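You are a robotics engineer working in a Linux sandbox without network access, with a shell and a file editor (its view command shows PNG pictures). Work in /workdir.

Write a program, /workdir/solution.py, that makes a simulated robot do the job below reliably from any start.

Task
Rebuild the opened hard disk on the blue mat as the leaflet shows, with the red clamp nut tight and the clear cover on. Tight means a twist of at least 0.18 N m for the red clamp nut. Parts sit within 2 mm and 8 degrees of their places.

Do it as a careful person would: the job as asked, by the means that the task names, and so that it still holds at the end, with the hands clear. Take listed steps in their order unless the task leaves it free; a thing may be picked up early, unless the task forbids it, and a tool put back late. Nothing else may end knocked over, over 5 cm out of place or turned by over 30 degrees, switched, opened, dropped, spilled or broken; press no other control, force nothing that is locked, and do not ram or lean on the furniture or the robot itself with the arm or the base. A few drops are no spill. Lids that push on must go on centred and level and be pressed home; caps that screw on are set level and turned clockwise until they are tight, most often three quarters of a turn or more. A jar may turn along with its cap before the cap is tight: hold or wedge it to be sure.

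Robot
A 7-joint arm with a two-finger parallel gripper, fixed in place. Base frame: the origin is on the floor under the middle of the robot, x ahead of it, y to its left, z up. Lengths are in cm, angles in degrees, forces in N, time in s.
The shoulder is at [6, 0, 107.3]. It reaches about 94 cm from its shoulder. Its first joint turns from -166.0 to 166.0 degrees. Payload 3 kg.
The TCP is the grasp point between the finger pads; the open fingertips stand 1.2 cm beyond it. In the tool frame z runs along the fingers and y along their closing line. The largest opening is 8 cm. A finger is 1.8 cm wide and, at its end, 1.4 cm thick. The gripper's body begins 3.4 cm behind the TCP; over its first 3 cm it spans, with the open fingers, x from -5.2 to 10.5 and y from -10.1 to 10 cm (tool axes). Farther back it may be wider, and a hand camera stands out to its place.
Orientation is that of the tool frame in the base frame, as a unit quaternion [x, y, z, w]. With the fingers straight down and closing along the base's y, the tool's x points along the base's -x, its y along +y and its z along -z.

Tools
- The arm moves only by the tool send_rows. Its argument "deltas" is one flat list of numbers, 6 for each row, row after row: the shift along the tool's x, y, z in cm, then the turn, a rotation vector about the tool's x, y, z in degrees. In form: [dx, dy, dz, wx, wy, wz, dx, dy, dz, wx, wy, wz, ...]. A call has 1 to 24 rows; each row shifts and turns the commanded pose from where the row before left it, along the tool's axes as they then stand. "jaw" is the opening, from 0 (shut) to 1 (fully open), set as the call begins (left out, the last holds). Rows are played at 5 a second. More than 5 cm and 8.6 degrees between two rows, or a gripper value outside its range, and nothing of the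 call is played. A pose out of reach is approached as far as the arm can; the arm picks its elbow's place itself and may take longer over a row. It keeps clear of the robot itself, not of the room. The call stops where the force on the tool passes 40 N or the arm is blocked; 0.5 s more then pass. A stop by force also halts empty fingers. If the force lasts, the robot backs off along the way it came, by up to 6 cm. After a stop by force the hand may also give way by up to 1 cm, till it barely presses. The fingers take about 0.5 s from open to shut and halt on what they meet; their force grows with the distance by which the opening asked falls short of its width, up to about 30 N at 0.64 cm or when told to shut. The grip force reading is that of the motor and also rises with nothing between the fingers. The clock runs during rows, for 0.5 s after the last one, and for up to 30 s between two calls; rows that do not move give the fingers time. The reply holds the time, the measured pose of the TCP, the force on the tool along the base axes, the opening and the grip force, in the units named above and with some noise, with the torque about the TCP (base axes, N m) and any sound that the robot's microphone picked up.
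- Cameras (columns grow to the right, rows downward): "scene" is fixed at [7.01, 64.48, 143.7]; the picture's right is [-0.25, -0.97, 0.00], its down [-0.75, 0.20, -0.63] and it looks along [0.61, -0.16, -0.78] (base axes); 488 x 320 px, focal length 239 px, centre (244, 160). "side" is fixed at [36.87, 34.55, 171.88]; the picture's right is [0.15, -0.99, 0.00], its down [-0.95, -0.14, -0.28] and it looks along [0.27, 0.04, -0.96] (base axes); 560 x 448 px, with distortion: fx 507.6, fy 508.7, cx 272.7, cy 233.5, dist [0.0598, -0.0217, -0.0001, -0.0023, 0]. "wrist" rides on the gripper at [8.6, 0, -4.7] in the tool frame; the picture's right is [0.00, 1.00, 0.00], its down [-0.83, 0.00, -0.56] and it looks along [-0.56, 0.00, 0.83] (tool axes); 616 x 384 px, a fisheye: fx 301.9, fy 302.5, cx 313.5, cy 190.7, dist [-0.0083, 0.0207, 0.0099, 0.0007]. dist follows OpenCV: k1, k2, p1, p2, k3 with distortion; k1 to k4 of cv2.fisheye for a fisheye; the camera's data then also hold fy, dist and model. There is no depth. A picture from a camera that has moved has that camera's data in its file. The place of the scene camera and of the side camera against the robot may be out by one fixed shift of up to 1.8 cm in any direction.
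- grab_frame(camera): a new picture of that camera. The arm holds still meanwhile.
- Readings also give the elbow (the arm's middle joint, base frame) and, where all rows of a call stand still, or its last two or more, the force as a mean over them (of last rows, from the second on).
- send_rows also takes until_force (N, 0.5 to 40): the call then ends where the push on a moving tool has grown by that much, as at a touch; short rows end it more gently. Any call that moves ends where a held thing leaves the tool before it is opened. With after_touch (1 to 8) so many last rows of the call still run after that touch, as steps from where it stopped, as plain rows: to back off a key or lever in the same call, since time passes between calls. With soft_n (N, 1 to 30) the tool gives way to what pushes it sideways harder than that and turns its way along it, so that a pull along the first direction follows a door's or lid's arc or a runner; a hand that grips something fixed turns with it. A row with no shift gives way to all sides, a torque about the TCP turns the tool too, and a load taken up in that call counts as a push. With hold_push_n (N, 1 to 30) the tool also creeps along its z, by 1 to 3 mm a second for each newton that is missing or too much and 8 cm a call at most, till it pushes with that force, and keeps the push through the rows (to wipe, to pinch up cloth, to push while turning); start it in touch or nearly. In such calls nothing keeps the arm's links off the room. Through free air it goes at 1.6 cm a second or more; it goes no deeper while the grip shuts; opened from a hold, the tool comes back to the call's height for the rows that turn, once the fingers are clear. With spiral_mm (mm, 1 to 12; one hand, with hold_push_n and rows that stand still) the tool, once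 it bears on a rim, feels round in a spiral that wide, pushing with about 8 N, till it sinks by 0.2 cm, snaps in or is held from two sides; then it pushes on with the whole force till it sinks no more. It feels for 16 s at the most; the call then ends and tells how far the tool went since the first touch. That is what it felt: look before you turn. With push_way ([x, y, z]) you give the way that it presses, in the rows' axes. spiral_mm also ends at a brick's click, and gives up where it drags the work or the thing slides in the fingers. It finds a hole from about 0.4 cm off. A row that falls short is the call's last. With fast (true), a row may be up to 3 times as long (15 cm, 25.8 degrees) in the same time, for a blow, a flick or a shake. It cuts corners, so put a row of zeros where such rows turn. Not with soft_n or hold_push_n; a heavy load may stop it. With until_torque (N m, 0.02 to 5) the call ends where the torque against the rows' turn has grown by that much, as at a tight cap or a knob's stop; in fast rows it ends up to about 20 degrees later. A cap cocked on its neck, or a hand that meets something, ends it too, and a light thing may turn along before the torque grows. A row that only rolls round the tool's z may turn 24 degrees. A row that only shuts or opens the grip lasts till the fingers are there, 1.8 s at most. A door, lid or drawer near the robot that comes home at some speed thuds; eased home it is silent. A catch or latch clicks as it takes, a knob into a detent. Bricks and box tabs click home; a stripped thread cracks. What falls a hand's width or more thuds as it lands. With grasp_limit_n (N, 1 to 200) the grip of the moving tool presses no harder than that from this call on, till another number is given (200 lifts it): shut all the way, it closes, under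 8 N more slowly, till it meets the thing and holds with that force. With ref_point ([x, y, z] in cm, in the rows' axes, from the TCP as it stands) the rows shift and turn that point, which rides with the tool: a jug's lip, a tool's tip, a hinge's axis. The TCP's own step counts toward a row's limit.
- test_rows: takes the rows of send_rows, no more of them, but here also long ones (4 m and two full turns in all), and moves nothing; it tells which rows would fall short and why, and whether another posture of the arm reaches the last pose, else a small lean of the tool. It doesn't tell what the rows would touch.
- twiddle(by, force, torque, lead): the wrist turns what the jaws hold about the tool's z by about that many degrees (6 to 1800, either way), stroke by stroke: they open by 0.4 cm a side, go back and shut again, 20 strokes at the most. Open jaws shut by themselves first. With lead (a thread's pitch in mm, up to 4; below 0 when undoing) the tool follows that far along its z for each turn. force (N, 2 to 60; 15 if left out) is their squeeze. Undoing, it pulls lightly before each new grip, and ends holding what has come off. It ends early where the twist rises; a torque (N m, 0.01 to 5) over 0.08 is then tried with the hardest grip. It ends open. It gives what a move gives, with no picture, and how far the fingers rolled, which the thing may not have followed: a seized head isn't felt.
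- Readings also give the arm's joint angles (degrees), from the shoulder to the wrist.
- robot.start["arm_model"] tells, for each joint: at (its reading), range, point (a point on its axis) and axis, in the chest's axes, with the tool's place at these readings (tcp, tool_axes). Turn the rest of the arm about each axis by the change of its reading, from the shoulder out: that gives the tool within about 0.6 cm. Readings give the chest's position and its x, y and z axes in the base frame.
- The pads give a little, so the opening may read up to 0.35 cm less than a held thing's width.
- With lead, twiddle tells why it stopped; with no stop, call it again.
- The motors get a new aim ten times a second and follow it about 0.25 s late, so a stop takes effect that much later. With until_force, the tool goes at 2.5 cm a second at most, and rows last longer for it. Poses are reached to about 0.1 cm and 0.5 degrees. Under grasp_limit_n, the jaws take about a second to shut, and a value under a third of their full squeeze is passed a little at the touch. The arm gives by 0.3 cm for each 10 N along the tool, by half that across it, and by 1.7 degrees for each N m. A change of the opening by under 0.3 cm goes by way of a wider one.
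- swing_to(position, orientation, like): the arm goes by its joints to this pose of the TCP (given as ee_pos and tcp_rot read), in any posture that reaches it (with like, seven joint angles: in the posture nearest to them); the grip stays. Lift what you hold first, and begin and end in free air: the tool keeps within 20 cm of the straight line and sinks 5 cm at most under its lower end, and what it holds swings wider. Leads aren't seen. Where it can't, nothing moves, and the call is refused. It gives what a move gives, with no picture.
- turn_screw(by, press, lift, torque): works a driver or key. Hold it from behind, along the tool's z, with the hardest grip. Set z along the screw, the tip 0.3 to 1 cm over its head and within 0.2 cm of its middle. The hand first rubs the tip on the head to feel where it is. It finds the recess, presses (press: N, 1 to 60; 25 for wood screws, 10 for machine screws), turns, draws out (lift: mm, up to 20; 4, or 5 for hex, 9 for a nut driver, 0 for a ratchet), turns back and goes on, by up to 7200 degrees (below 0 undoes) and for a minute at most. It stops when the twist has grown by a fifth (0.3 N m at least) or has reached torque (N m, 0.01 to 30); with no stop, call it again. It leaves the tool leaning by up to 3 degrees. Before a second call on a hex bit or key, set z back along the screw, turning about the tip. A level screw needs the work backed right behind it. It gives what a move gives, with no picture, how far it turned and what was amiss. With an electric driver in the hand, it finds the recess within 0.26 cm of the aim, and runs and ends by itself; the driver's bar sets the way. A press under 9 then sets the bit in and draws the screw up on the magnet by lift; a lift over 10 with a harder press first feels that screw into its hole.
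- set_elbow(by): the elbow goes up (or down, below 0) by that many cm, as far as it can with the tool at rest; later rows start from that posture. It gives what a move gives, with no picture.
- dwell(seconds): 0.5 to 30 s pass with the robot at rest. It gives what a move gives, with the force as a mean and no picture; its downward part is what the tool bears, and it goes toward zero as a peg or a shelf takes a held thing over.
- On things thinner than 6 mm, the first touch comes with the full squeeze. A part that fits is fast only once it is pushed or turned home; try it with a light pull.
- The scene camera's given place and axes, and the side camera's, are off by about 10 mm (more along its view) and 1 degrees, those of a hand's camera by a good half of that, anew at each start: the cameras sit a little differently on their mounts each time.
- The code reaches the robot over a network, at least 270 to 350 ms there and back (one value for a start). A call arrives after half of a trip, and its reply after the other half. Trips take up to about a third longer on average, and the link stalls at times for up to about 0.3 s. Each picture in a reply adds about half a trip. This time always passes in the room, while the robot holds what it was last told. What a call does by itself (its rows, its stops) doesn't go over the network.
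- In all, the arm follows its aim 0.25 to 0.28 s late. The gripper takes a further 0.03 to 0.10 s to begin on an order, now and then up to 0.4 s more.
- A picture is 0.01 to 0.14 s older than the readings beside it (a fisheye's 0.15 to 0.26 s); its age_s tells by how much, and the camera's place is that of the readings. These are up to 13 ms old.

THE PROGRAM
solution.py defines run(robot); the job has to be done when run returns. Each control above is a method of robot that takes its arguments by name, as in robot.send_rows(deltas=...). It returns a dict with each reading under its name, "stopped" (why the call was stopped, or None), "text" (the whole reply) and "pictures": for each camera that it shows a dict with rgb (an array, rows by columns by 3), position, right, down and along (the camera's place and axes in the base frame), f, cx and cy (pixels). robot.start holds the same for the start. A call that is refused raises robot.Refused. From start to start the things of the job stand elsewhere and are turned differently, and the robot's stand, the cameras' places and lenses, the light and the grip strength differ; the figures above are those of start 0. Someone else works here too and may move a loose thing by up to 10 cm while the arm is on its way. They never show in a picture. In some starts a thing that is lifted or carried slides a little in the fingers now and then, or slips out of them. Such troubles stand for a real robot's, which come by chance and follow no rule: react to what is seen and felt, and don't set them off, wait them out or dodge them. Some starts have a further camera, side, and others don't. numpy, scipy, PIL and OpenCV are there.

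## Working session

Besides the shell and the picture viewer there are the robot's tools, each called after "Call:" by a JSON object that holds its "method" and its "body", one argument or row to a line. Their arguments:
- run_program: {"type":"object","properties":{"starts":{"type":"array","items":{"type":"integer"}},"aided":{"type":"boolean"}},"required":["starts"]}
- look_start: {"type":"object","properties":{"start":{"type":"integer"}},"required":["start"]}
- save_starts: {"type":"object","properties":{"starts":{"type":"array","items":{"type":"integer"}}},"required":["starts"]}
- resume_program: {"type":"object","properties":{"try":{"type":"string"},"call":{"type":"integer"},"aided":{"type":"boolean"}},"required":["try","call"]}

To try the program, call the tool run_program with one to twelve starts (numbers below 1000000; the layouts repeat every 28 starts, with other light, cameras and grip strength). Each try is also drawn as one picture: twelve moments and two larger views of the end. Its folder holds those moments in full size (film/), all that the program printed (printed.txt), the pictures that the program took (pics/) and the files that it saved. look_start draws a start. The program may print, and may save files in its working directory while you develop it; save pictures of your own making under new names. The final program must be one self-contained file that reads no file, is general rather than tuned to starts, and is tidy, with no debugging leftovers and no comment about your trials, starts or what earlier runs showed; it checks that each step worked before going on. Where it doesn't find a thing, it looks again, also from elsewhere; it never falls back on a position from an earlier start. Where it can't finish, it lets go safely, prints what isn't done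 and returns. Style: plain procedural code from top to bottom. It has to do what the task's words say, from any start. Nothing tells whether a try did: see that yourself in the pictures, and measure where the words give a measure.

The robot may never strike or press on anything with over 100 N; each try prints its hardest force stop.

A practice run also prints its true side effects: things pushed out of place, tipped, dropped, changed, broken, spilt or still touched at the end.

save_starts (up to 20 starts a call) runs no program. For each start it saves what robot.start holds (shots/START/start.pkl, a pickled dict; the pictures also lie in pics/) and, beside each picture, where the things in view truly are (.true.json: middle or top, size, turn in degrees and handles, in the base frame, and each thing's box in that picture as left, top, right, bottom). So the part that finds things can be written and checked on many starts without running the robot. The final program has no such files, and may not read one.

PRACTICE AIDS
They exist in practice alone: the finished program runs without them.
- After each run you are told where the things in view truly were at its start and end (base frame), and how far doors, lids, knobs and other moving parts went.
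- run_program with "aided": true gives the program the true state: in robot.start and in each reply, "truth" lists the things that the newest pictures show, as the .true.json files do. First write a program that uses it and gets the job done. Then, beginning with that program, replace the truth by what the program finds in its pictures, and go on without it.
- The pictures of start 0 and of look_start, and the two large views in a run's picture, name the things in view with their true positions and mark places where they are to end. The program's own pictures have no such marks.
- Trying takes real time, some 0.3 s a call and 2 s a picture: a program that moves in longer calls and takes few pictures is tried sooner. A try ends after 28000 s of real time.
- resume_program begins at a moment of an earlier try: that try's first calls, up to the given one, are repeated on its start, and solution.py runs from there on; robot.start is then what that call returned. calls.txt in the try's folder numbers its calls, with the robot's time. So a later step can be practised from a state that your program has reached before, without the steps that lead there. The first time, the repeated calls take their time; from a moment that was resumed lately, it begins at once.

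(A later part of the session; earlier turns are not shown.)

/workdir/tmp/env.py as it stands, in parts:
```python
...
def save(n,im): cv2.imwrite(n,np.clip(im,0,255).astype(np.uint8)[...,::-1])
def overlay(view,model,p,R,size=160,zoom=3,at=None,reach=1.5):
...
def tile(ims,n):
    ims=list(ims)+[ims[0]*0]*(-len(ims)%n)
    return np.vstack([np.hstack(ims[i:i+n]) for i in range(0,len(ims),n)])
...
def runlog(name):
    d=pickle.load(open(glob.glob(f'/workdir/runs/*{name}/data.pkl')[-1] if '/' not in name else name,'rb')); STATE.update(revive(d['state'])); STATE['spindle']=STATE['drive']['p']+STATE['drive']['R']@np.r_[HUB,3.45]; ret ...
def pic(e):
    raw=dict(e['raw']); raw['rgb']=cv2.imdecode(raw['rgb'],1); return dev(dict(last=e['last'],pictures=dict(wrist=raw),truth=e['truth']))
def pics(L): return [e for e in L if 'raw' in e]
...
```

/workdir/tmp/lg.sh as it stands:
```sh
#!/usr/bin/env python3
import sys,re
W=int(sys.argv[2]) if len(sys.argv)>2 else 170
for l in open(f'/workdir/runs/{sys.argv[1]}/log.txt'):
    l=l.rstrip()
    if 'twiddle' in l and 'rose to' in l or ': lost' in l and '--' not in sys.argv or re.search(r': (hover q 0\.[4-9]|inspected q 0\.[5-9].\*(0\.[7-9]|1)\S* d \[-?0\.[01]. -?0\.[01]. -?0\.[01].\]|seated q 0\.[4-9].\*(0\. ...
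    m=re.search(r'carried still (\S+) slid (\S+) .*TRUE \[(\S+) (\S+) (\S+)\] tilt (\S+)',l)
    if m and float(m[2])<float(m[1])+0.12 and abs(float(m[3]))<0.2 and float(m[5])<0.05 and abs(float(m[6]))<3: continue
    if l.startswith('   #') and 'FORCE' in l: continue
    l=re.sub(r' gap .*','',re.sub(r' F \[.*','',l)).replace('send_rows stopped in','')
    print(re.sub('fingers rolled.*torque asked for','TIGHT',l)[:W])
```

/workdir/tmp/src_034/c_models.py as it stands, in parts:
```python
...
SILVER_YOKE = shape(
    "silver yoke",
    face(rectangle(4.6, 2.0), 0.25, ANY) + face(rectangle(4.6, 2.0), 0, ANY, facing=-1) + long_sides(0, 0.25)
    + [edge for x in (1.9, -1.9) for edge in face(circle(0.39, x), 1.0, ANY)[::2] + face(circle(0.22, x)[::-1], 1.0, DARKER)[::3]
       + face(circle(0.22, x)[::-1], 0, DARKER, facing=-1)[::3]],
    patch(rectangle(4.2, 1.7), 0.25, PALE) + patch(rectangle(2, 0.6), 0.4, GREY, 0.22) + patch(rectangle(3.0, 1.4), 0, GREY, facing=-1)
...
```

```bash
cd /workdir; for s in 280 292 306; do echo "== $s"; tmp/lg.sh 035_start$s 190; done
```

```text
== 280
108 #44 p18 orange r: DROPPED row 4/10
118 #50 p21 orange r: inspected q 0.00*0.00 TRUE [-1.7 6.6 0.9] z 76.7 tilt 180/0 d [0.05 -1.83 -0.56] r [-0 -0 -18]
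152 #68 p30 orange r: searched 12
193 #74 p33 orange r: inspected q 0.79*1.00 TRUE [-0.1 0.0 0.0] z 76.7 tilt 180/180 d [0.02 0.00 0.01] r [0 -0 -178]
211 #82 p37 orange r: all round q 0.66*1.00 TRUE [-0.1 0.0 0.1] z 76.7 tilt 180/180 d [-0.00 0.00 -0.01] r [-0 0 1]
211 #82 p37 orange r: plan orang MOVE -15.2(3.7 0.1 1.6) w1.4 L0.15 lean 20/50 tilt 109
256 #105 p43 orange r: inspected q 0.95*1.00 TRUE [-0.1 -0.0 0.1] z 75.7 tilt 90/90 d [-0.32 -0.06 -0.48] r [20 1 0]
272 #113 p47 orange r: all round q 0.80*1.00 TRUE [-0.1 -0.0 0.1] z 75.7 tilt 90/90 d [-0.31 -0.05 -0.47] r [20 1 0]
272 #113 p47 orange r: plan orang MOVE -12.9(5.0 0.9 2.7) w1.4 L0.30 lean 14/55 tilt 20
386 #175 p63 platter: DROPPED row 12/13
395 #181 p66 platter: inspected q 0.28*1.00 TRUE [2.1 -1.6 2.5] z 77.9 tilt 18/0 d [1.64 -0.25 -0.22] r [0 -0 -0]
429 #199 p75 platter: searched 12
452 #205 p78 platter: inspected q 0.82*0.99 TRUE [-0.0 -0.0 0.1] z 77.9 tilt 18/18 d [-0.01 0.02 0.01] r [-0 -1 0]
532 #244 p89 spacer r: lowered [0.08 0.04 -0.60] 1.21
733 #349 p120 red clam: DROPPED row 3/7
742 #355 p123 red clam: inspected q 0.05*0.11 TRUE [1.4 2.0 0.9] z 76.7 tilt 90/0 d [-1.91 -0.17 -0.15] r [0 -0 -0]
776 #373 p132 red clam: searched 12
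799 #379 p135 red clam: inspected q 0.84*0.98 TRUE [-0.1 0.0 0.1] z 76.7 tilt 90/90 d [-0.01 0.01 -0.00] r [-0 0 -0]
799 #379 p135 red clam: plan red c MOVE 0.7(0.1 0.6 0.0) w3.0 L0.00 lean 0/0 tilt 90
872 #403 p141 red clam: inspected q 0.75*1.00 TRUE [-0.1 0.0 0.1] z 76.7 tilt 90/90 d [-0.02 -0.04 -0.00] r [-0 -0 -0]
872 #403 p141 red clam: plan red c MOVE -11.9(7.4 1.5 0.1) w3.0 L0.00 lean 39/25 tilt 25
892 #413 p144 red clam: carried still 0.25 slid 0.25 n 17 [0.00 0.00 0.01] TRUE [-0.01 0.04 -0.10] tilt 128
912 #425 p147 red clam: inspected q 0.91*1.00 TRUE [-0.1 -0.0 0.1] z 75.6 tilt 180/0 d [0.09 -0.18 -0.65] r [0 -26 -1]
930 #435 p150 red clam: carried still 0.85 slid 0.83 n 41 [-0.00 0.00 0.00] TRUE [0.06 0.05 -0.22] tilt 178
944 #443 p152 red clam: seated q 0.83*1.00 TRUE [-0.1 -0.0 0.1] z 78.6 tilt 180/0 d [0.00 0.02 0.02] r [-0 0 0]
1073 #449 p152 red clam: twiddle [0.04 -0.08 -0.13] fingers rolled: 701.0 strokes: 8
1102 #455 p154 red clam: seated q 0.85*0.99 TRUE [-0.1 -0.0 0.2] z 78.3 tilt 180/0 d [0.01 0.03 -0.33] r [0 -0 0]
1134 #472 p159 silver y: DROPPED row 6/9
1144 #478 p162 silver y: inspected q 0.43*0.82 TRUE [4.0 -0.2 -0.3] z 75.8 tilt 131/0 d [-0.27 0.52 0.01] r [0 -0 2]
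1179 #496 p171 silver y: searched 12
1221 #502 p174 silver y: inspected q 0.51*1.00 TRUE [20.2 -16.9 0.5] z 75.8 tilt 131/180 d [-0.01 -0.01 0.03] r [0 -0 1]
1221 #502 p174 silver y: plan silve MOVE 3.3(1.2 2.1 0.0) w4.6 L0.00 lean 0/0 tilt 179
1234 #505 p175 silver y: hover q 0.22*1.00 TRUE [20.2 -16.8 0.5] z 75.8 tilt 131/180 d [0.06 0.01 -0.00] r [0 -0 -0]
   #514  row 7: the held thing left the tool at [44.88, 46.31, 82.21]
1257 #520 p179 silver y: inspected q 0.46*1.00 TRUE [20.3 -15.5 0.4] z 75.8 tilt 131/180 d [0.61 -0.19 -0.73] r [0 0 -9]
1257 #520 p179 silver y: plan silve MOVE 2.2(2.0 0.2 0.0) w4.6 L0.00 lean 4/5 tilt 179
1271 #523 p180 silver y: hover q 0.23*1.00 TRUE [20.2 -15.5 0.4] z 75.8 tilt 131/180 d [0.05 0.07 0.00] r [0 -0 -0]
1286 #534 p182 silver y: carried still 0.65 slid 0.65 n 21 [0.00 0.00 0.00] TRUE [4.09 -18.83 0.82] tilt -49
1305 #546 p185 silver y: inspected q 0.48*1.00 TRUE [19.1 -4.9 0.0] z 75.8 tilt 131/164 d [-0.41 -0.38 0.16] r [0 -16 2]
1340 #564 p194 silver y: searched 11
1402 #583 p203 silver y: searched 11
1466 #602 p212 silver y: searched 12
1508 #608 p215 silver y: inspected q 0.40*1.00 TRUE [13.0 -9.7 -0.5] z 75.8 tilt 131/180 d [-0.08 0.06 -0.23] r [16 -0 0]
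== 292
116 #45 p18 orange r: DROPPED row 5/6
126 #51 p21 orange r: inspected q 0.01*0.00 TRUE [7.3 2.4 1.4] z 77.1 tilt 90/0 d [-0.12 -1.74 -0.67] r [-0 0 -18]
162 #69 p30 orange r: searched 12
205 #75 p33 orange r: inspected q 0.85*1.00 TRUE [0.1 -0.1 0.0] z 77.1 tilt 90/90 d [0.00 -0.02 0.01] r [-1 0 -180]
226 #84 p37 orange r: all round q 0.80*1.00 TRUE [0.1 -0.1 0.0] z 77.1 tilt 90/90 d [0.00 -0.02 -0.01] r [-1 0 -180]
226 #84 p37 orange r: plan orang MOVE -13.9(6.7 0.6 1.7) w1.4 L0.15 lean 24/44 tilt 19
340 #143 p53 platter: DROPPED row 9/13
349 #149 p56 platter: inspected q 0.21*0.97 TRUE [-4.2 1.6 -1.3] z 76.0 tilt 2/0 d [0.85 -0.68 1.61] r [0 0 0]
385 #167 p65 platter: searched 12
677 #317 p110 red clam: DROPPED row 1/9
687 #323 p113 red clam: inspected q 0.85*0.99 TRUE [0.1 -0.1 0.1] z 77.1 tilt 43/44 d [-1.29 -0.36 1.08] r [-36 -24 1]
831 #357 p120 red clam: seated q 0.81*1.00 d [0.01 0.02 -0.32] r [0 0 0]
864 #375 p125 silver y: DROPPED row 6/9
874 #381 p128 silver y: inspected q 0.50*1.00 TRUE [1.5 -3.1 0.1] z 75.7 tilt 180/180 d [-0.28 0.49 0.48] r [-180 0 -0]
912 #399 p137 silver y: searched 12
932 #405 p140 silver y: inspected q 0.83*1.00 TRUE [-0.0 -0.0 0.0] z 75.7 tilt 180/180 d [-0.01 -0.01 -0.00] r [-0 -0 -0]
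932 #405 p140 silver y: plan silve MOVE 2.0(0.1 1.9 0.0) w2.0 L0.00 lean 0/0 tilt 180
970 #425 p146 silver y: inspected q 0.68*1.00 TRUE [-0.0 -0.0 0.0] z 75.7 tilt 180/180 d [0.03 0.03 -0.00] r [-0 -0 -1]
970 #425 p146 silver y: plan silve MOVE -19.9(8.3 1.7 1.6) w2.0 L0.00 lean 25/79 tilt 76
978 #427 p147 silver y: hover q 0.00*1.00 TRUE [-0.0 -0.0 0.0] z 75.7 tilt 180/180 d [0.00 0.00 0.00] r [0 0 0]
988 #433 p150 silver y: inspected q 0.60*1.00 TRUE [0.0 0.0 0.0] z 75.7 tilt 180/180 d [0.00 -0.06 0.00] r [0 0 0]
988 #433 p150 silver y: plan silve MOVE -17.1(8.3 4.6 1.5) w2.0 L0.00 lean 24/79 tilt 75
996 #435 p151 silver y: hover q 0.00*1.00 TRUE [0.0 0.0 0.0] z 75.7 tilt 180/180 d [0.00 0.00 0.00] r [0 0 0]
1011 #442 p154 silver y: inspected q 0.73*1.00 TRUE [-0.0 -0.0 0.0] z 75.7 tilt 180/180 d [-0.01 0.03 -0.00] r [0 -0 -0]
1011 #442 p154 silver y: plan silve MOVE -14.0(8.3 7.6 1.6) w2.0 L0.00 lean 24/79 tilt 76
1017 #444 p155 silver y: hover q 0.00*1.00 TRUE [-0.0 -0.0 0.0] z 75.7 tilt 180/180 d [0.00 0.00 0.00] r [0 0 0]
1032 #451 p158 silver y: inspected q 0.77*1.00 TRUE [0.0 -0.0 0.0] z 75.7 tilt 180/180 d [-0.00 -0.01 -0.00] r [-0 -0 0]
1032 #451 p158 silver y: plan silve MOVE -11.4(6.3 7.2 5.2) w2.0 L0.45 lean 24/79 tilt 76
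1038 #453 p159 silver y: hover q 0.00*1.00 TRUE [0.0 -0.0 0.0] z 75.7 tilt 180/180 d [0.00 0.00 0.00] r [0 0 0]
1049 #459 p162 silver y: inspected q 0.76*1.00 TRUE [0.0 -0.0 0.0] z 75.7 tilt 180/180 d [0.01 -0.02 0.00] r [-0 0 0]
1049 #459 p162 silver y: plan silve MOVE -8.9(8.3 12.8 1.5) w2.0 L0.00 lean 24/79 tilt 76
1057 #461 p163 silver y: hover q 0.00*1.00 TRUE [0.0 -0.0 0.0] z 75.7 tilt 180/180 d [0.00 0.00 0.00] r [0 0 0]
1067 #467 p166 silver y: inspected q 0.75*1.00 TRUE [0.0 -0.0 0.0] z 75.7 tilt 180/180 d [-0.00 0.01 -0.00] r [-0 -0 -0]
1067 #467 p166 silver y: plan silve MOVE -6.1(6.3 12.5 5.2) w2.0 L0.45 lean 24/79 tilt 76
1075 #469 p167 silver y: hover q 0.00*1.00 TRUE [0.0 -0.0 0.0] z 75.7 tilt 180/180 d [0.00 0.00 0.00] r [0 0 0]
1090 #476 p170 silver y: inspected q 0.75*1.00 TRUE [-0.0 -0.0 0.0] z 75.7 tilt 180/180 d [0.01 0.02 -0.00] r [0 -0 -0]
1090 #476 p170 silver y: plan silve MOVE -3.5(8.3 18.2 1.6) w2.0 L0.00 lean 24/79 tilt 76
1097 #478 p171 silver y: hover q 0.00*1.00 TRUE [-0.0 -0.0 0.0] z 75.7 tilt 180/180 d [0.00 0.00 0.00] r [0 0 0]
1112 #485 p174 silver y: inspected q 0.75*1.00 TRUE [0.0 -0.0 0.0] z 75.7 tilt 180/180 d [-0.02 -0.02 -0.00] r [-0 -0 0]
1112 #485 p174 silver y: plan silve MOVE -0.8(5.3 17.5 5.7) w2.0 L0.45 lean 25/79 tilt 75
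1120 #487 p175 silver y: hover q 0.00*1.00 TRUE [0.0 -0.0 0.0] z 75.7 tilt 180/180 d [0.00 0.00 0.00] r [0 0 0]
1134 #494 p178 silver y: inspected q 0.78*1.00 TRUE [-0.0 -0.0 0.0] z 75.7 tilt 180/180 d [0.01 0.01 0.00] r [0 0 0]
1134 #494 p178 silver y: plan silve MOVE 1.8(8.3 23.5 1.5) w2.0 L0.00 lean 24/79 tilt 76
1142 #496 p179 silver y: hover q 0.00*1.00 TRUE [-0.0 -0.0 0.0] z 75.7 tilt 180/180 d [0.00 0.00 0.00] r [0 0 0]
1157 #503 p182 silver y: inspected q 0.78*1.00 TRUE [-0.0 -0.0 0.0] z 75.7 tilt 180/180 d [0.01 0.02 -0.00] r [0 -0 -0]
1157 #503 p182 silver y: plan silve MOVE 4.4(6.3 22.9 5.2) w2.0 L0.45 lean 24/79 tilt 76
1164 #505 p183 silver y: hover q 0.00*1.00 TRUE [-0.0 -0.0 0.0] z 75.7 tilt 180/180 d [0.00 0.00 0.00] r [0 0 0]
== 306
261 #121 p42 platter: DROPPED row 9/11
271 #127 p45 platter: inspected q 0.35*0.99 TRUE [0.6 0.1 0.2] z 77.0 tilt 6/16 d [1.41 0.32 1.19] r [-3 -15 -0]
304 #145 p54 platter: searched 12
328 #151 p57 platter: inspected q 0.86*1.00 TRUE [0.0 0.0 0.1] z 77.0 tilt 6/6 d [0.01 0.01 -0.00] r [-0 0 0]
398 #187 p67 spacer r: DROPPED row 1/7
408 #193 p70 spacer r: inspected q 0.79*1.00 TRUE [0.1 -0.0 0.0] z 77.2 tilt 9/9 d [-0.59 -0.28 1.38] r [-0 -9 1]
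448 #213 p75 spacer r: seated q 0.72*1.00 d [0.04 -0.06 0.11] r [-0 0 0]
648 #277 p93 red clam: seated q 0.83*1.00 d [0.01 -0.01 -0.27] r [0 -0 0]
683 #295 p98 silver y: DROPPED row 1/9
693 #301 p101 silver y: inspected q 0.93*0.90 d [0.84 -0.90 0.89] r [0 0 0]
763 #338 p111 head sta: DROPPED row 3/10
773 #344 p114 head sta: inspected q 0.76*0.95 d [-0.02 -0.04 -0.50] r [-0 -0 -18]
886 #405 p132 white fi: DROPPED row 4/9
896 #411 p135 white fi: inspected q 0.79*1.00 TRUE [0.0 -0.0 0.1] z 75.9 tilt 90/90 d [-1.32 0.52 0.25] r [85 35 35]
915 #419 p139 white fi: all round q 0.81*1.00 TRUE [0.0 -0.0 0.1] z 75.9 tilt 90/90 d [-1.33 0.52 0.23] r [85 35 35]
915 #419 p139 white fi: no plan
```

```bash
cd /workdir; for s in 285 287 302; do echo "== $s"; tmp/lg.sh 035_start$s 180; done
```

```text
== 285
117 #45 p18 orange r: DROPPED row 6/8
128 #51 p21 orange r: inspected q 0.00*0.00 TRUE [6.9 6.2 1.1] z 77.0 tilt 0/0 d [-0.02 -1.75 -0.50] r [-0 -0 -18]
163 #69 p30 orange r: searched 12
187 #75 p33 orange r: plan orang MOVE 1.4(0.3 1.1 0.0) w1.0 L0.00 lean 0/0 tilt 0
343 #156 p57 spacer r: DROPPED row 1/7
353 #162 p60 spacer r: inspected q 0.73*0.94 d [-0.61 -0.18 1.28] r [0 0 -0]
525 #252 p86 platter: DROPPED row 5/11
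535 #258 p89 platter: inspected q 0.85*1.00 TRUE [0.0 -0.0 0.1] z 77.1 tilt 15/15 d [-1.21 0.50 1.29] r [13 -7 -1]
726 #316 p104 red clam: seated q 0.81*1.00 d [0.02 0.02 -0.33] r [0 -0 0]
810 #358 p117 head sta: DROPPED row 4/15
820 #364 p120 head sta: inspected q 0.71*0.88 d [0.27 -0.26 0.04] r [0 0 18]
895 #402 p130 blue yok: DROPPED row 3/9
905 #408 p133 blue yok: inspected q 0.31*0.82 TRUE [1.2 0.1 -1.4] z 75.9 tilt 13/19 d [-0.00 1.47 1.41] r [13 14 10]
941 #426 p142 blue yok: searched 12
962 #432 p145 blue yok: inspected q 0.81*1.00 TRUE [0.1 0.1 0.1] z 75.9 tilt 13/13 d [0.02 0.04 -0.00] r [-2 0 0]
962 #432 p145 blue yok: plan blue  MOVE 1.7(1.1 0.7 0.0) w2.0 L0.00 lean 13/0 tilt 0
1074 #494 p161 white fi: DROPPED row 8/9
1084 #500 p164 white fi: inspected q 0.26*0.55 TRUE [2.2 2.9 -0.7] z 77.1 tilt 180/165 d [0.53 0.42 2.92] r [-166 14 -13]
1118 #518 p173 white fi: searched 12
1139 #524 p176 white fi: inspected q 0.87*1.00 TRUE [0.0 0.0 0.2] z 77.1 tilt 180/180 d [-0.02 0.00 -0.04] r [-0 0 0]
1156 #532 p180 white fi: all round q 0.70*1.00 TRUE [0.0 0.0 0.1] z 77.1 tilt 180/180 d [-0.01 -0.01 -0.00] r [0 -0 0]
1156 #532 p180 white fi: plan white MOVE 108.8(2.1 106.6 0.1) w2.6 L0.00 lean 9/10 tilt 179
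1186 #542 p184 white fi: inspected q 0.79*1.00 TRUE [0.0 0.0 0.1] z 77.1 tilt 180/180 d [0.01 0.01 -0.02] r [-0 0 0]
1203 #550 p188 white fi: all round q 0.70*1.00 TRUE [0.0 0.0 0.1] z 77.1 tilt 180/180 d [0.00 0.01 -0.00] r [-0 0 0]
1203 #550 p188 white fi: plan white MOVE 111.9(2.1 109.7 0.1) w2.6 L0.00 lean 9/9 tilt 180
1231 #560 p192 white fi: inspected q 0.83*1.00 TRUE [0.0 0.0 0.1] z 77.1 tilt 180/180 d [0.01 -0.00 0.01] r [0 -0 -0]
1248 #568 p196 white fi: all round q 0.73*1.00 TRUE [0.0 0.0 0.1] z 77.1 tilt 180/180 d [0.00 0.00 0.01] r [0 -0 0]
1248 #568 p196 white fi: plan white MOVE 114.7(2.1 112.5 0.1) w2.6 L0.00 lean 9/9 tilt 180
1277 #578 p200 white fi: inspected q 0.82*1.00 TRUE [0.0 0.1 0.1] z 77.1 tilt 180/180 d [0.01 -0.02 -0.01] r [0 0 -0]
1294 #586 p204 white fi: all round q 0.74*1.00 TRUE [0.0 0.0 0.1] z 77.1 tilt 180/180 d [0.00 -0.01 0.00] r [0 0 -0]
1294 #586 p204 white fi: plan white MOVE 117.8(2.1 115.6 0.1) w2.6 L0.00 lean 9/10 tilt 179
1323 #596 p208 white fi: inspected q 0.75*1.00 TRUE [0.0 0.0 0.1] z 77.1 tilt 180/180 d [0.00 0.01 -0.00] r [0 -0 -0]
1340 #604 p212 white fi: all round q 0.74*1.00 TRUE [0.0 0.0 0.1] z 77.1 tilt 180/180 d [0.00 0.01 -0.01] r [0 -0 -0]
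1340 #604 p212 white fi: plan white MOVE 119.4(3.3 116.1 0.0) w2.6 L0.00 lean 4/5 tilt 179
1369 #614 p216 white fi: inspected q 0.87*1.00 TRUE [0.0 0.0 0.1] z 77.1 tilt 180/180 d [-0.00 -0.02 -0.02] r [-0 0 0]
1385 #622 p220 white fi: all round q 0.74*1.00 TRUE [0.0 0.0 0.1] z 77.1 tilt 180/180 d [-0.01 -0.01 0.01] r [-0 0 0]
1385 #622 p220 white fi: plan white MOVE 123.0(2.1 120.8 0.1) w2.6 L0.00 lean 10/10 tilt 179
1416 #632 p224 white fi: inspected q 0.84*1.00 TRUE [0.0 0.0 0.1] z 77.1 tilt 180/180 d [-0.00 0.00 -0.02] r [-0 0 0]
1432 #640 p228 white fi: all round q 0.74*1.00 TRUE [0.0 0.0 0.1] z 77.1 tilt 180/180 d [-0.00 0.00 -0.01] r [-0 -0 0]
1432 #640 p228 white fi: plan white MOVE 124.7(3.3 121.4 0.0) w2.6 L0.00 lean 5/5 tilt 179
1461 #650 p232 white fi: inspected q 0.81*1.00 TRUE [0.0 0.0 0.1] z 77.1 tilt 180/180 d [0.01 -0.01 0.02] r [0 0 -1]
1478 #658 p236 white fi: all round q 0.73*1.00 TRUE [0.0 0.0 0.1] z 77.1 tilt 180/180 d [0.01 0.00 0.00] r [-0 0 -0]
1478 #658 p236 white fi: plan white MOVE 128.2(2.1 126.0 0.1) w2.6 L0.00 lean 10/10 tilt 179
1506 #668 p240 white fi: inspected q 0.83*1.00 TRUE [0.0 0.0 0.1] z 77.1 tilt 180/180 d [-0.00 -0.00 -0.03] r [0 -0 -1]
1523 #676 p244 white fi: all round q 0.73*1.00 TRUE [0.0 0.0 0.1] z 77.1 tilt 180/180 d [-0.01 -0.00 -0.00] r [0 0 -0]
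1523 #676 p244 white fi: plan white MOVE 129.9(3.3 126.6 0.0) w2.6 L0.00 lean 4/5 tilt 179
   #679  row 3: the force on the tool passed its limit at 40 N (the readings are from after the stop) at [63.67, 38.29, 79.28]
1552 #686 p248 white fi: inspected q 0.81*1.00 TRUE [0.0 0.0 0.1] z 77.1 tilt 180/180 d [0.01 0.00 -0.00] r [0 0 0] stops so far: 1, the hardest at 40 N
1568 #694 p252 white fi: all round q 0.75*1.00 TRUE [0.0 0.0 0.1] z 77.1 tilt 180/180 d [-0.00 0.00 -0.01] r [0 0 -0] stops so far: 1, the hardest at 40 N
1568 #694 p252 white fi: plan white MOVE 132.6(3.8 128.7 0.1) w2.6 L0.00 lean 19/20 tilt 179 stops so far: 1, the hardest at 40 N
1598 #704 p256 white fi: inspected q 0.85*1.00 TRUE [0.0 0.0 0.1] z 77.1 tilt 180/180 d [-0.01 -0.01 -0.01] r [-0 -0 -0] stops so far: 1, the hardest at 40 N
1614 #712 p260 white fi: all round q 0.72*1.00 TRUE [0.0 0.0 0.1] z 77.1 tilt 180/180 d [-0.00 -0.01 0.03] r [-0 -0 0] stops so far: 1, the hardest at 40 N
1614 #712 p260 white fi: plan white MOVE 132.8(5.0 127.5 0.4) w2.6 L0.00 lean 15/15 tilt 179 stops so far: 1, the hardest at 40 N
== 287
112 #44 p18 orange r: DROPPED row 6/7
122 #50 p21 orange r: inspected q 0.03*0.00 TRUE [-6.9 8.5 1.1] z 76.8 tilt 90/0 d [-1.32 -1.37 -0.68] r [-0 0 -18]
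158 #68 p30 orange r: searched 12
201 #74 p33 orange r: inspected q 0.93*1.00 TRUE [-0.0 0.0 0.1] z 76.8 tilt 90/90 d [0.01 0.02 -0.07] r [0 -1 0]
224 #83 p37 orange r: all round q 0.81*1.00 TRUE [-0.0 0.0 0.1] z 76.8 tilt 90/90 d [0.02 0.03 -0.07] r [0 -1 0]
224 #83 p37 orange r: plan orang MOVE 104.6(0.1 103.9 0.5) w1.5 L0.00 lean 0/0 tilt 89
257 #95 p41 orange r: inspected q 0.81*1.00 TRUE [-0.0 0.0 0.1] z 76.8 tilt 90/90 d [0.00 0.01 -0.01] r [0 0 -0]
277 #104 p45 orange r: all round q 0.81*1.00 TRUE [-0.0 0.0 0.1] z 76.8 tilt 90/90 d [0.00 0.00 0.02] r [-0 0 -0]
277 #104 p45 orange r: plan orang MOVE 107.5(0.1 106.9 0.5) w1.5 L0.00 lean 0/0 tilt 89
306 #114 p49 orange r: inspected q 0.82*1.00 TRUE [-0.0 0.0 0.1] z 76.8 tilt 90/90 d [-1.02 1.09 -0.01] r [-180 -0 -1]
326 #123 p53 orange r: all round q 0.83*1.00 TRUE [-0.0 0.0 0.1] z 76.8 tilt 90/90 d [0.00 -0.00 -0.00] r [0 -0 0]
326 #123 p53 orange r: plan orang MOVE 106.9(2.5 104.3 0.1) w1.4 L0.00 lean 0/0 tilt 90
370 #146 p59 orange r: inspected q 0.95*1.00 TRUE [0.0 0.1 0.1] z 75.7 tilt 90/90 d [-0.02 0.03 -0.00] r [0 -0 -0]
387 #154 p63 orange r: all round q 0.86*1.00 TRUE [0.0 0.1 0.1] z 75.7 tilt 90/90 d [-0.02 0.03 0.00] r [0 -0 -0]
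387 #154 p63 orange r: plan orang MOVE -12.8(5.0 1.2 2.5) w1.4 L0.30 lean 14/54 tilt 20
   #161  row 1: the force on the tool passed its limit at 40 N (the readings are from after the stop) at [34.64, 55.12, 76.71]
417 #166 p66 orange r: carried still 0.55 slid 0.55 n 8 [0.01 0.00 -0.57] TRUE [-0.21 0.00 -0.19] tilt 15
442 #180 p69 orange r: inspected q 0.62*1.00 TRUE [-0.1 0.0 0.1] z 75.7 tilt 90/21 d [0.94 0.14 -0.35] r [41 2 -0] stops so far: 1, the hardest at 40 N
480 #198 p78 orange r: searched 12 stops so far: 1, the hardest at 40 N
520 #204 p81 orange r: inspected q 0.93*1.00 TRUE [-0.1 0.0 0.1] z 75.7 tilt 90/90 d [-1.44 -0.28 -0.00] r [0 -179 -0] stops so far: 1, the hardest at 40 N
539 #212 p85 orange r: all round q 0.79*1.00 TRUE [-0.1 0.0 0.1] z 75.7 tilt 90/90 d [-1.45 -0.29 -0.00] r [-180 -0 2] stops so far: 1, the hardest at 40 N
539 #212 p85 orange r: plan orang MOVE -12.9(4.2 0.7 1.7) w1.4 L0.15 lean 9/54 tilt 26 stops so far: 1, the hardest at 40 N
581 #234 p91 orange r: inspected q 0.84*1.00 d [-0.25 0.02 -0.22] r [26 -0 0] stops so far: 1, the hardest at 40 N
805 #348 p125 spacer r: DROPPED row 6/7 stops so far: 1, the hardest at 40 N
815 #354 p128 spacer r: inspected q 0.06*0.00 TRUE [7.4 1.8 1.3] z 77.0 tilt 0/0 d [-1.46 -1.54 -0.09] r [0 0 -0] stops so far: 1, the hardest at 40 N
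850 #372 p137 spacer r: searched 12 stops so far: 1, the hardest at 40 N
870 #378 p140 spacer r: inspected q 0.81*0.94 TRUE [-0.0 0.1 0.1] z 78.4 tilt 35/36 d [-0.00 -0.02 0.01] r [-0 -0 0] stops so far: 1, the hardest at 40 N
994 #443 p158 red clam: DROPPED row 5/8 stops so far: 1, the hardest at 40 N
1004 #449 p161 red clam: inspected q 0.85*0.98 TRUE [-0.0 0.0 0.1] z 77.6 tilt 41/38 d [1.59 1.46 1.55] r [34 -16 3] stops so far: 1, the hardest at 40 N
1004 #449 p161 red clam: plan red c MOVE 4.4(1.1 3.4 0.0) w3.0 L0.00 lean 37/0 tilt 0 stops so far: 1, the hardest at 40 N
   #458  row 1: the force on the tool passed its limit at 40 N (the readings are from after the stop) at [26.41, 65.85, 78.59]
1037 #458 p162 red clam: missed 
1048 #463 p162 red clam: swung [59.2, 9.1, 3.0, 119.4, -0.7, 51.5, -177.7] stops so far: 2, the hardest at 40 N
1059 #469 p165 red clam: inspected q 0.88*1.00 TRUE [0.0 0.0 0.1] z 77.5 tilt 40/40 d [-0.05 0.02 -0.02] r [2 -0 -1] stops so far: 2, the hardest at 40 N
1059 #469 p165 red clam: plan red c MOVE 8.4(1.9 6.5 0.0) w3.0 L0.00 lean 35/4 tilt 0 stops so far: 2, the hardest at 40 N
1108 #482 p168 red clam: carried still 0.87 slid 0.90 n 28 [-0.00 0.00 -0.01] TRUE [-0.14 0.01 -0.11] tilt 3
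1291 #517 p176 red clam: twiddle [0.01 -0.06 -0.10] stops so far: 2, the hardest at 40 N fingers rolled: 388.0 strokes: 8
1310 #523 p178 red clam: seated q 0.82*0.82 d [0.02 0.01 -0.33] r [0 -0 0] stops so far: 2, the hardest at 40 N
1344 #541 p183 silver y: DROPPED row 6/9 stops so far: 2, the hardest at 40 N
1354 #547 p186 silver y: inspected q 0.48*1.00 TRUE [2.4 0.0 0.6] z 76.5 tilt 20/180 d [-0.20 0.76 0.75] r [180 -5 -0] stops so far: 2, the hardest at 40 N
1391 #565 p195 silver y: searched 12 stops so far: 2, the hardest at 40 N
1420 #571 p198 silver y: inspected q 0.80*0.75 TRUE [-0.0 0.0 0.1] z 76.5 tilt 20/21 d [0.01 0.01 0.00] r [1 0 -0] stops so far: 2, the hardest at 40 N
1420 #571 p198 silver y: plan silve MOVE 10.3(5.7 3.3 1.3) w4.6 L0.15 lean 14/15 tilt 0 stops so far: 2, the hardest at 40 N
1449 #584 p201 silver y: carried still 0.84 slid 0.86 n 85 [0.01 -0.01 -0.02] TRUE [0.13 -0.08 -0.13] tilt 12
1537 #631 p214 head sta: DROPPED row 13/22 stops so far: 2, the hardest at 40 N
1547 #637 p217 head sta: inspected q 0.23*0.14 TRUE [0.1 0.8 -0.5] z 76.1 tilt 118/0 d [-0.58 1.42 0.31] r [0 0 20] stops so far: 2, the hardest at 40 N
1583 #655 p226 head sta: searched 12 stops so far: 2, the hardest at 40 N
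1624 #661 p229 head sta: inspected q 0.76*0.95 TRUE [0.0 -0.1 0.2] z 76.1 tilt 118/114 d [0.02 0.06 -0.08] r [-5 -1 0] stops so far: 2, the hardest at 40 N
1624 #661 p229 head sta: plan head  MOVE 109.9(4.7 105.1 0.2) w7.3 L0.00 lean 10/20 tilt 90 stops so far: 2, the hardest at 40 N
1653 #673 p232 head sta: carried still 0.80 slid 0.83 n 51 [0.00 -0.00 -0.01] TRUE [-0.03 0.10 -0.24] tilt 4
1677 #687 p235 head sta: inspected q 0.79*0.92 TRUE [-0.1 0.1 0.2] z 75.9 tilt 90/91 d [0.07 -0.38 -0.40] r [1 1 8] stops so far: 2, the hardest at 40 N
1677 #687 p235 head sta: plan head  MOVE 1.1(0.4 0.7 0.0) w1.4 L0.00 lean 8/0 tilt 90 stops so far: 2, the hardest at 40 N
1721 #708 p241 head sta: inspected q 0.78*0.95 TRUE [-0.0 -0.0 0.2] z 75.9 tilt 90/90 d [-0.08 0.08 -0.38] r [-0 -0 9] stops so far: 2, the hardest at 40 N
1721 #708 p241 head sta: plan head  MOVE 0.8(0.4 0.4 0.0) w1.4 L0.00 lean 9/0 tilt 89 stops so far: 2, the hardest at 40 N
1764 #731 p247 head sta: inspected q 0.79*0.95 TRUE [0.0 0.0 0.1] z 75.9 tilt 90/89 d [-0.11 0.06 -0.37] r [-1 0 10] stops so far: 2, the hardest at 40 N
1764 #731 p247 head sta: plan head  MOVE 0.8(0.4 0.4 0.0) w1.4 L0.00 lean 9/0 tilt 89 stops so far: 2, the hardest at 40 N
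1802 #751 p253 head sta: inspected q 0.78*0.95 TRUE [0.0 -0.0 0.1] z 75.9 tilt 90/89 d [-0.02 0.12 -0.36] r [-1 -0 9] stops so far: 2, the hardest at 40 N
1802 #751 p253 head sta: plan head  MOVE 0.8(0.4 0.4 0.0) w1.4 L0.00 lean 9/0 tilt 89 stops so far: 2, the hardest at 40 N
1845 #774 p259 head sta: inspected q 0.75*0.95 TRUE [-0.0 -0.0 0.2] z 75.9 tilt 90/90 d [0.02 0.12 -0.43] r [-0 0 9] stops so far: 2, the hardest at 40 N
1845 #774 p259 head sta: plan head  MOVE 0.8(0.4 0.4 0.0) w1.4 L0.00 lean 9/0 tilt 89 stops so far: 2, the hardest at 40 N
1884 #794 p265 head sta: inspected q 0.74*0.95 TRUE [-0.0 -0.0 0.2] z 75.9 tilt 90/90 d [-0.05 0.10 -0.44] r [-0 -0 9] stops so far: 2, the hardest at 40 N
1884 #794 p265 head sta: plan head  MOVE 0.8(0.4 0.4 0.0) w1.4 L0.00 lean 9/0 tilt 89 stops so far: 2, the hardest at 40 N
1924 #814 p271 head sta: inspected q 0.73*0.95 TRUE [-0.1 0.0 0.2] z 75.9 tilt 90/89 d [-0.05 0.15 -0.46] r [-1 -0 9] stops so far: 2, the hardest at 40 N
1924 #814 p271 head sta: plan head  MOVE 0.9(0.4 0.5 0.0) w1.4 L0.00 lean 9/0 tilt 89 stops so far: 2, the hardest at 40 N
1966 #837 p277 head sta: inspected q 0.79*0.95 TRUE [-0.0 -0.0 0.2] z 75.9 tilt 90/90 d [0.04 0.12 -0.43] r [-0 1 9] stops so far: 2, the hardest at 40 N
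1966 #837 p277 head sta: plan head  MOVE 0.8(0.4 0.4 0.0) w1.4 L0.00 lean 9/0 tilt 89 stops so far: 2, the hardest at 40 N
2006 #858 p283 head sta: inspected q 0.79*0.95 TRUE [-0.0 -0.0 0.2] z 75.9 tilt 90/90 d [-0.07 0.11 -0.40] r [-0 1 10] stops so far: 2, the hardest at 40 N
2006 #858 p283 head sta: plan head  MOVE 0.8(0.4 0.4 0.0) w1.4 L0.00 lean 9/0 tilt 89 stops so far: 2, the hardest at 40 N
2049 #881 p289 head sta: inspected q 0.78*0.95 TRUE [0.0 -0.0 0.2] z 75.9 tilt 90/90 d [-0.01 0.13 -0.43] r [-0 1 9] stops so far: 2, the hardest at 40 N
2049 #881 p289 head sta: plan head  MOVE 0.8(0.4 0.4 0.0) w1.4 L0.00 lean 9/0 tilt 89 stops so far: 2, the hardest at 40 N
== 302
262 #125 p42 platter: DROPPED row 9/11
271 #131 p45 platter: inspected q 0.32*0.91 TRUE [1.7 0.9 -0.0] z 77.0 tilt 6/0 d [1.02 -0.10 1.31] r [0 -0 0]
305 #149 p54 platter: searched 12
331 #155 p57 platter: inspected q 0.87*1.00 TRUE [0.0 0.1 0.1] z 77.0 tilt 6/7 d [0.00 -0.00 -0.05] r [0 -0 -0]
403 #195 p67 spacer r: DROPPED row 5/7
413 #201 p70 spacer r: inspected q 0.10*0.17 TRUE [2.5 0.1 0.4] z 77.2 tilt 17/0 d [0.76 -0.25 0.93] r [0 -0 0]
447 #219 p79 spacer r: searched 12
469 #225 p82 spacer r: inspected q 0.83*0.90 TRUE [0.0 0.1 0.1] z 77.2 tilt 17/17 d [-0.02 -0.00 -0.02] r [1 -0 -0]
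469 #225 p82 spacer r: plan space MOVE 10.2(5.5 3.3 1.3) w2.9 L0.15 lean 32/15 tilt 0
514 #235 p85 spacer r: carried still 0.91 slid 0.89 n 42 [-0.01 0.00 -0.01] TRUE [0.27 -0.02 -0.02] tilt -0
779 #340 p111 red clam: seated q 0.87*1.00 d [-0.01 -0.01 -0.30] r [-0 -0 0]
814 #359 p116 silver y: DROPPED row 8/10
824 #365 p119 silver y: inspected q 0.49*1.00 TRUE [5.6 1.5 0.5] z 76.2 tilt 11/163 d [-0.14 0.41 0.51] r [-163 -4 -6]
863 #384 p128 silver y: searched 12
894 #390 p131 silver y: inspected q 0.76*0.88 TRUE [0.1 0.1 0.2] z 76.2 tilt 11/12 d [-0.03 -0.01 0.01] r [2 -0 0]
894 #390 p131 silver y: plan silve MOVE 3.2(2.1 1.1 0.0) w2.0 L0.00 lean 12/0 tilt 0
1011 #456 p147 head sta: DROPPED row 15/22
1020 #462 p150 head sta: inspected q 0.09*0.38 TRUE [1.0 9.0 0.9] z 75.9 tilt 180/0 d [-0.10 -1.63 -1.38] r [-0 0 -21]
1055 #480 p159 head sta: searched 12
1078 #486 p162 head sta: inspected q 0.79*0.87 TRUE [-0.0 0.1 0.1] z 75.9 tilt 180/180 d [-0.01 0.00 -0.00] r [0 -0 0]
1078 #486 p162 head sta: plan head  MOVE 0.8(0.1 0.6 0.0) w1.6 L0.00 lean 0/0 tilt 180
1117 #505 p168 head sta: inspected q 0.80*0.86 TRUE [-0.0 -0.0 0.1] z 75.9 tilt 180/180 d [-0.04 0.05 0.01] r [-0 0 1]
1117 #505 p168 head sta: plan head  MOVE -22.2(7.5 0.1 2.3) w1.6 L0.15 lean 24/81 tilt 73
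1123 #507 p169 head sta: hover q 0.00*0.85 TRUE [-0.0 -0.0 0.1] z 75.9 tilt 180/180 d [0.00 0.00 0.00] r [0 0 0]
1133 #513 p172 head sta: inspected q 0.75*0.85 TRUE [-0.0 -0.0 0.1] z 75.9 tilt 180/180 d [0.01 0.03 -0.01] r [0 0 -0]
1133 #513 p172 head sta: plan head  MOVE -21.5(7.4 0.6 2.6) w1.6 L0.15 lean 24/80 tilt 73
1141 #515 p173 head sta: hover q 0.00*0.96 TRUE [-0.0 -0.0 0.1] z 75.9 tilt 180/180 d [0.00 0.00 0.00] r [0 0 0]
1151 #521 p176 head sta: inspected q 0.77*0.81 TRUE [-0.1 -0.0 0.1] z 75.9 tilt 180/180 d [0.02 0.01 0.00] r [-0 0 0]
1151 #521 p176 head sta: plan head  MOVE -19.0(7.5 3.3 2.3) w1.6 L0.15 lean 24/81 tilt 73
1158 #523 p177 head sta: hover q 0.00*0.79 TRUE [-0.1 -0.0 0.1] z 75.9 tilt 180/180 d [0.00 0.00 0.00] r [0 0 0]
1168 #529 p180 head sta: inspected q 0.77*0.84 TRUE [-0.0 -0.0 0.1] z 75.9 tilt 180/180 d [-0.02 -0.01 -0.00] r [0 -0 -0]
1168 #529 p180 head sta: plan head  MOVE -18.3(7.4 3.8 2.6) w1.6 L0.15 lean 24/81 tilt 73
1176 #531 p181 head sta: hover q 0.00*0.77 TRUE [-0.0 -0.0 0.1] z 75.9 tilt 180/180 d [0.00 0.00 0.00] r [0 0 0]
1186 #537 p184 head sta: inspected q 0.78*0.82 TRUE [-0.0 -0.0 0.1] z 75.9 tilt 180/180 d [-0.01 -0.01 -0.00] r [0 0 0]
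1186 #537 p184 head sta: plan head  MOVE -15.8(7.5 6.5 2.3) w1.6 L0.15 lean 24/81 tilt 73
1194 #539 p185 head sta: hover q 0.00*0.91 TRUE [-0.0 -0.0 0.1] z 75.9 tilt 180/180 d [0.00 0.00 0.00] r [0 0 0]
1206 #545 p188 head sta: inspected q 0.74*0.89 TRUE [-0.0 -0.0 0.1] z 75.9 tilt 180/180 d [-0.00 0.00 0.00] r [0 0 0]
1206 #545 p188 head sta: plan head  MOVE -15.0(7.4 7.0 2.6) w1.6 L0.15 lean 24/80 tilt 74
1212 #547 p189 head sta: hover q 0.00*0.80 TRUE [-0.0 -0.0 0.1] z 75.9 tilt 180/180 d [0.00 0.00 0.00] r [0 0 0]
1222 #553 p192 head sta: inspected q 0.79*0.83 TRUE [-0.0 -0.0 0.1] z 75.9 tilt 180/180 d [0.03 -0.01 0.01] r [-0 -0 -0]
1222 #553 p192 head sta: plan head  MOVE -12.6(7.5 9.7 2.3) w1.6 L0.15 lean 24/81 tilt 74
1230 #555 p193 head sta: hover q 0.00*0.86 TRUE [-0.0 -0.0 0.1] z 75.9 tilt 180/180 d [0.00 0.00 0.00] r [0 0 0]
1243 #561 p196 head sta: inspected q 0.71*0.89 TRUE [-0.0 -0.0 0.1] z 75.9 tilt 180/180 d [-0.02 0.02 -0.01] r [0 0 0]
1243 #561 p196 head sta: plan head  MOVE -11.8(7.4 10.2 2.6) w1.6 L0.15 lean 24/80 tilt 74
1249 #563 p197 head sta: hover q 0.00*0.79 TRUE [-0.0 -0.0 0.1] z 75.9 tilt 180/180 d [0.00 0.00 0.00] r [0 0 0]
1259 #569 p200 head sta: inspected q 0.80*0.81 TRUE [-0.0 -0.0 0.1] z 75.9 tilt 180/180 d [0.01 -0.00 -0.00] r [-0 -0 -0]
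1259 #569 p200 head sta: plan head  MOVE -9.4(7.5 12.9 2.3) w1.6 L0.15 lean 24/81 tilt 74
1268 #571 p201 head sta: hover q 0.00*0.90 TRUE [-0.0 -0.0 0.1] z 75.9 tilt 180/180 d [0.00 0.00 0.00] r [0 0 0]
1281 #577 p204 head sta: inspected q 0.78*0.86 TRUE [-0.0 -0.0 0.1] z 75.9 tilt 180/180 d [0.00 -0.01 0.00] r [0 0 0]
1281 #577 p204 head sta: plan head  MOVE -8.6(7.4 13.5 2.6) w1.6 L0.15 lean 24/81 tilt 74
1287 #579 p205 head sta: hover q 0.00*0.87 TRUE [-0.0 -0.0 0.1] z 75.9 tilt 180/180 d [0.00 0.00 0.00] r [0 0 0]
```

```bash
cd /workdir; cat > tmp/t68.py <<'E'
exec(open('/workdir/tmp/t33.py').read().split("if __name__")[0])
L=runlog('035_start280'); P=pics(L)
ev=[e for e in L if e.get('tag')=='inspected' and e['step']=='silver yoke']
ims=[]
tr=[t for t in P[162]['truth'] if 'silver' in t['name']][0]; print(tr)
for k in (160,161,162):
    v=pic(P[k]); ims.append(overlay(v,None,np.array(tr['centre']),None,size=120))
th=ev[1]['items'][0]; print(th['p'],th['R'])
for k in (160,172,173,174):
    v=pic(P[k]); t=ev[1]['items'][0] if k>170 else ev[2]['items'][0]; ims.append(overlay(v,SILVER_YOKE,t['p'],t['R'],size=120))
ims.append(overlay(pic(P[173]),None,th['p'],None,size=120))
save('tmp/a.png',tile(ims,4))
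E
python3 tmp/t68.py
```

```text
{'name': 'silver magnet yoke', 'centre': [68.0, 35.7, 75.8], 'size': [2.0, 4.6, 1.0], 'yaw': 156.0, 'tilt': 131, 'foot_top_z': [74.7, 76.9]}
[63.98 35.95 75.59] [[ 0.71 -0.7   0.  ]
 [ 0.7   0.71 -0.  ]
 [ 0.    0.    1.  ]]
```

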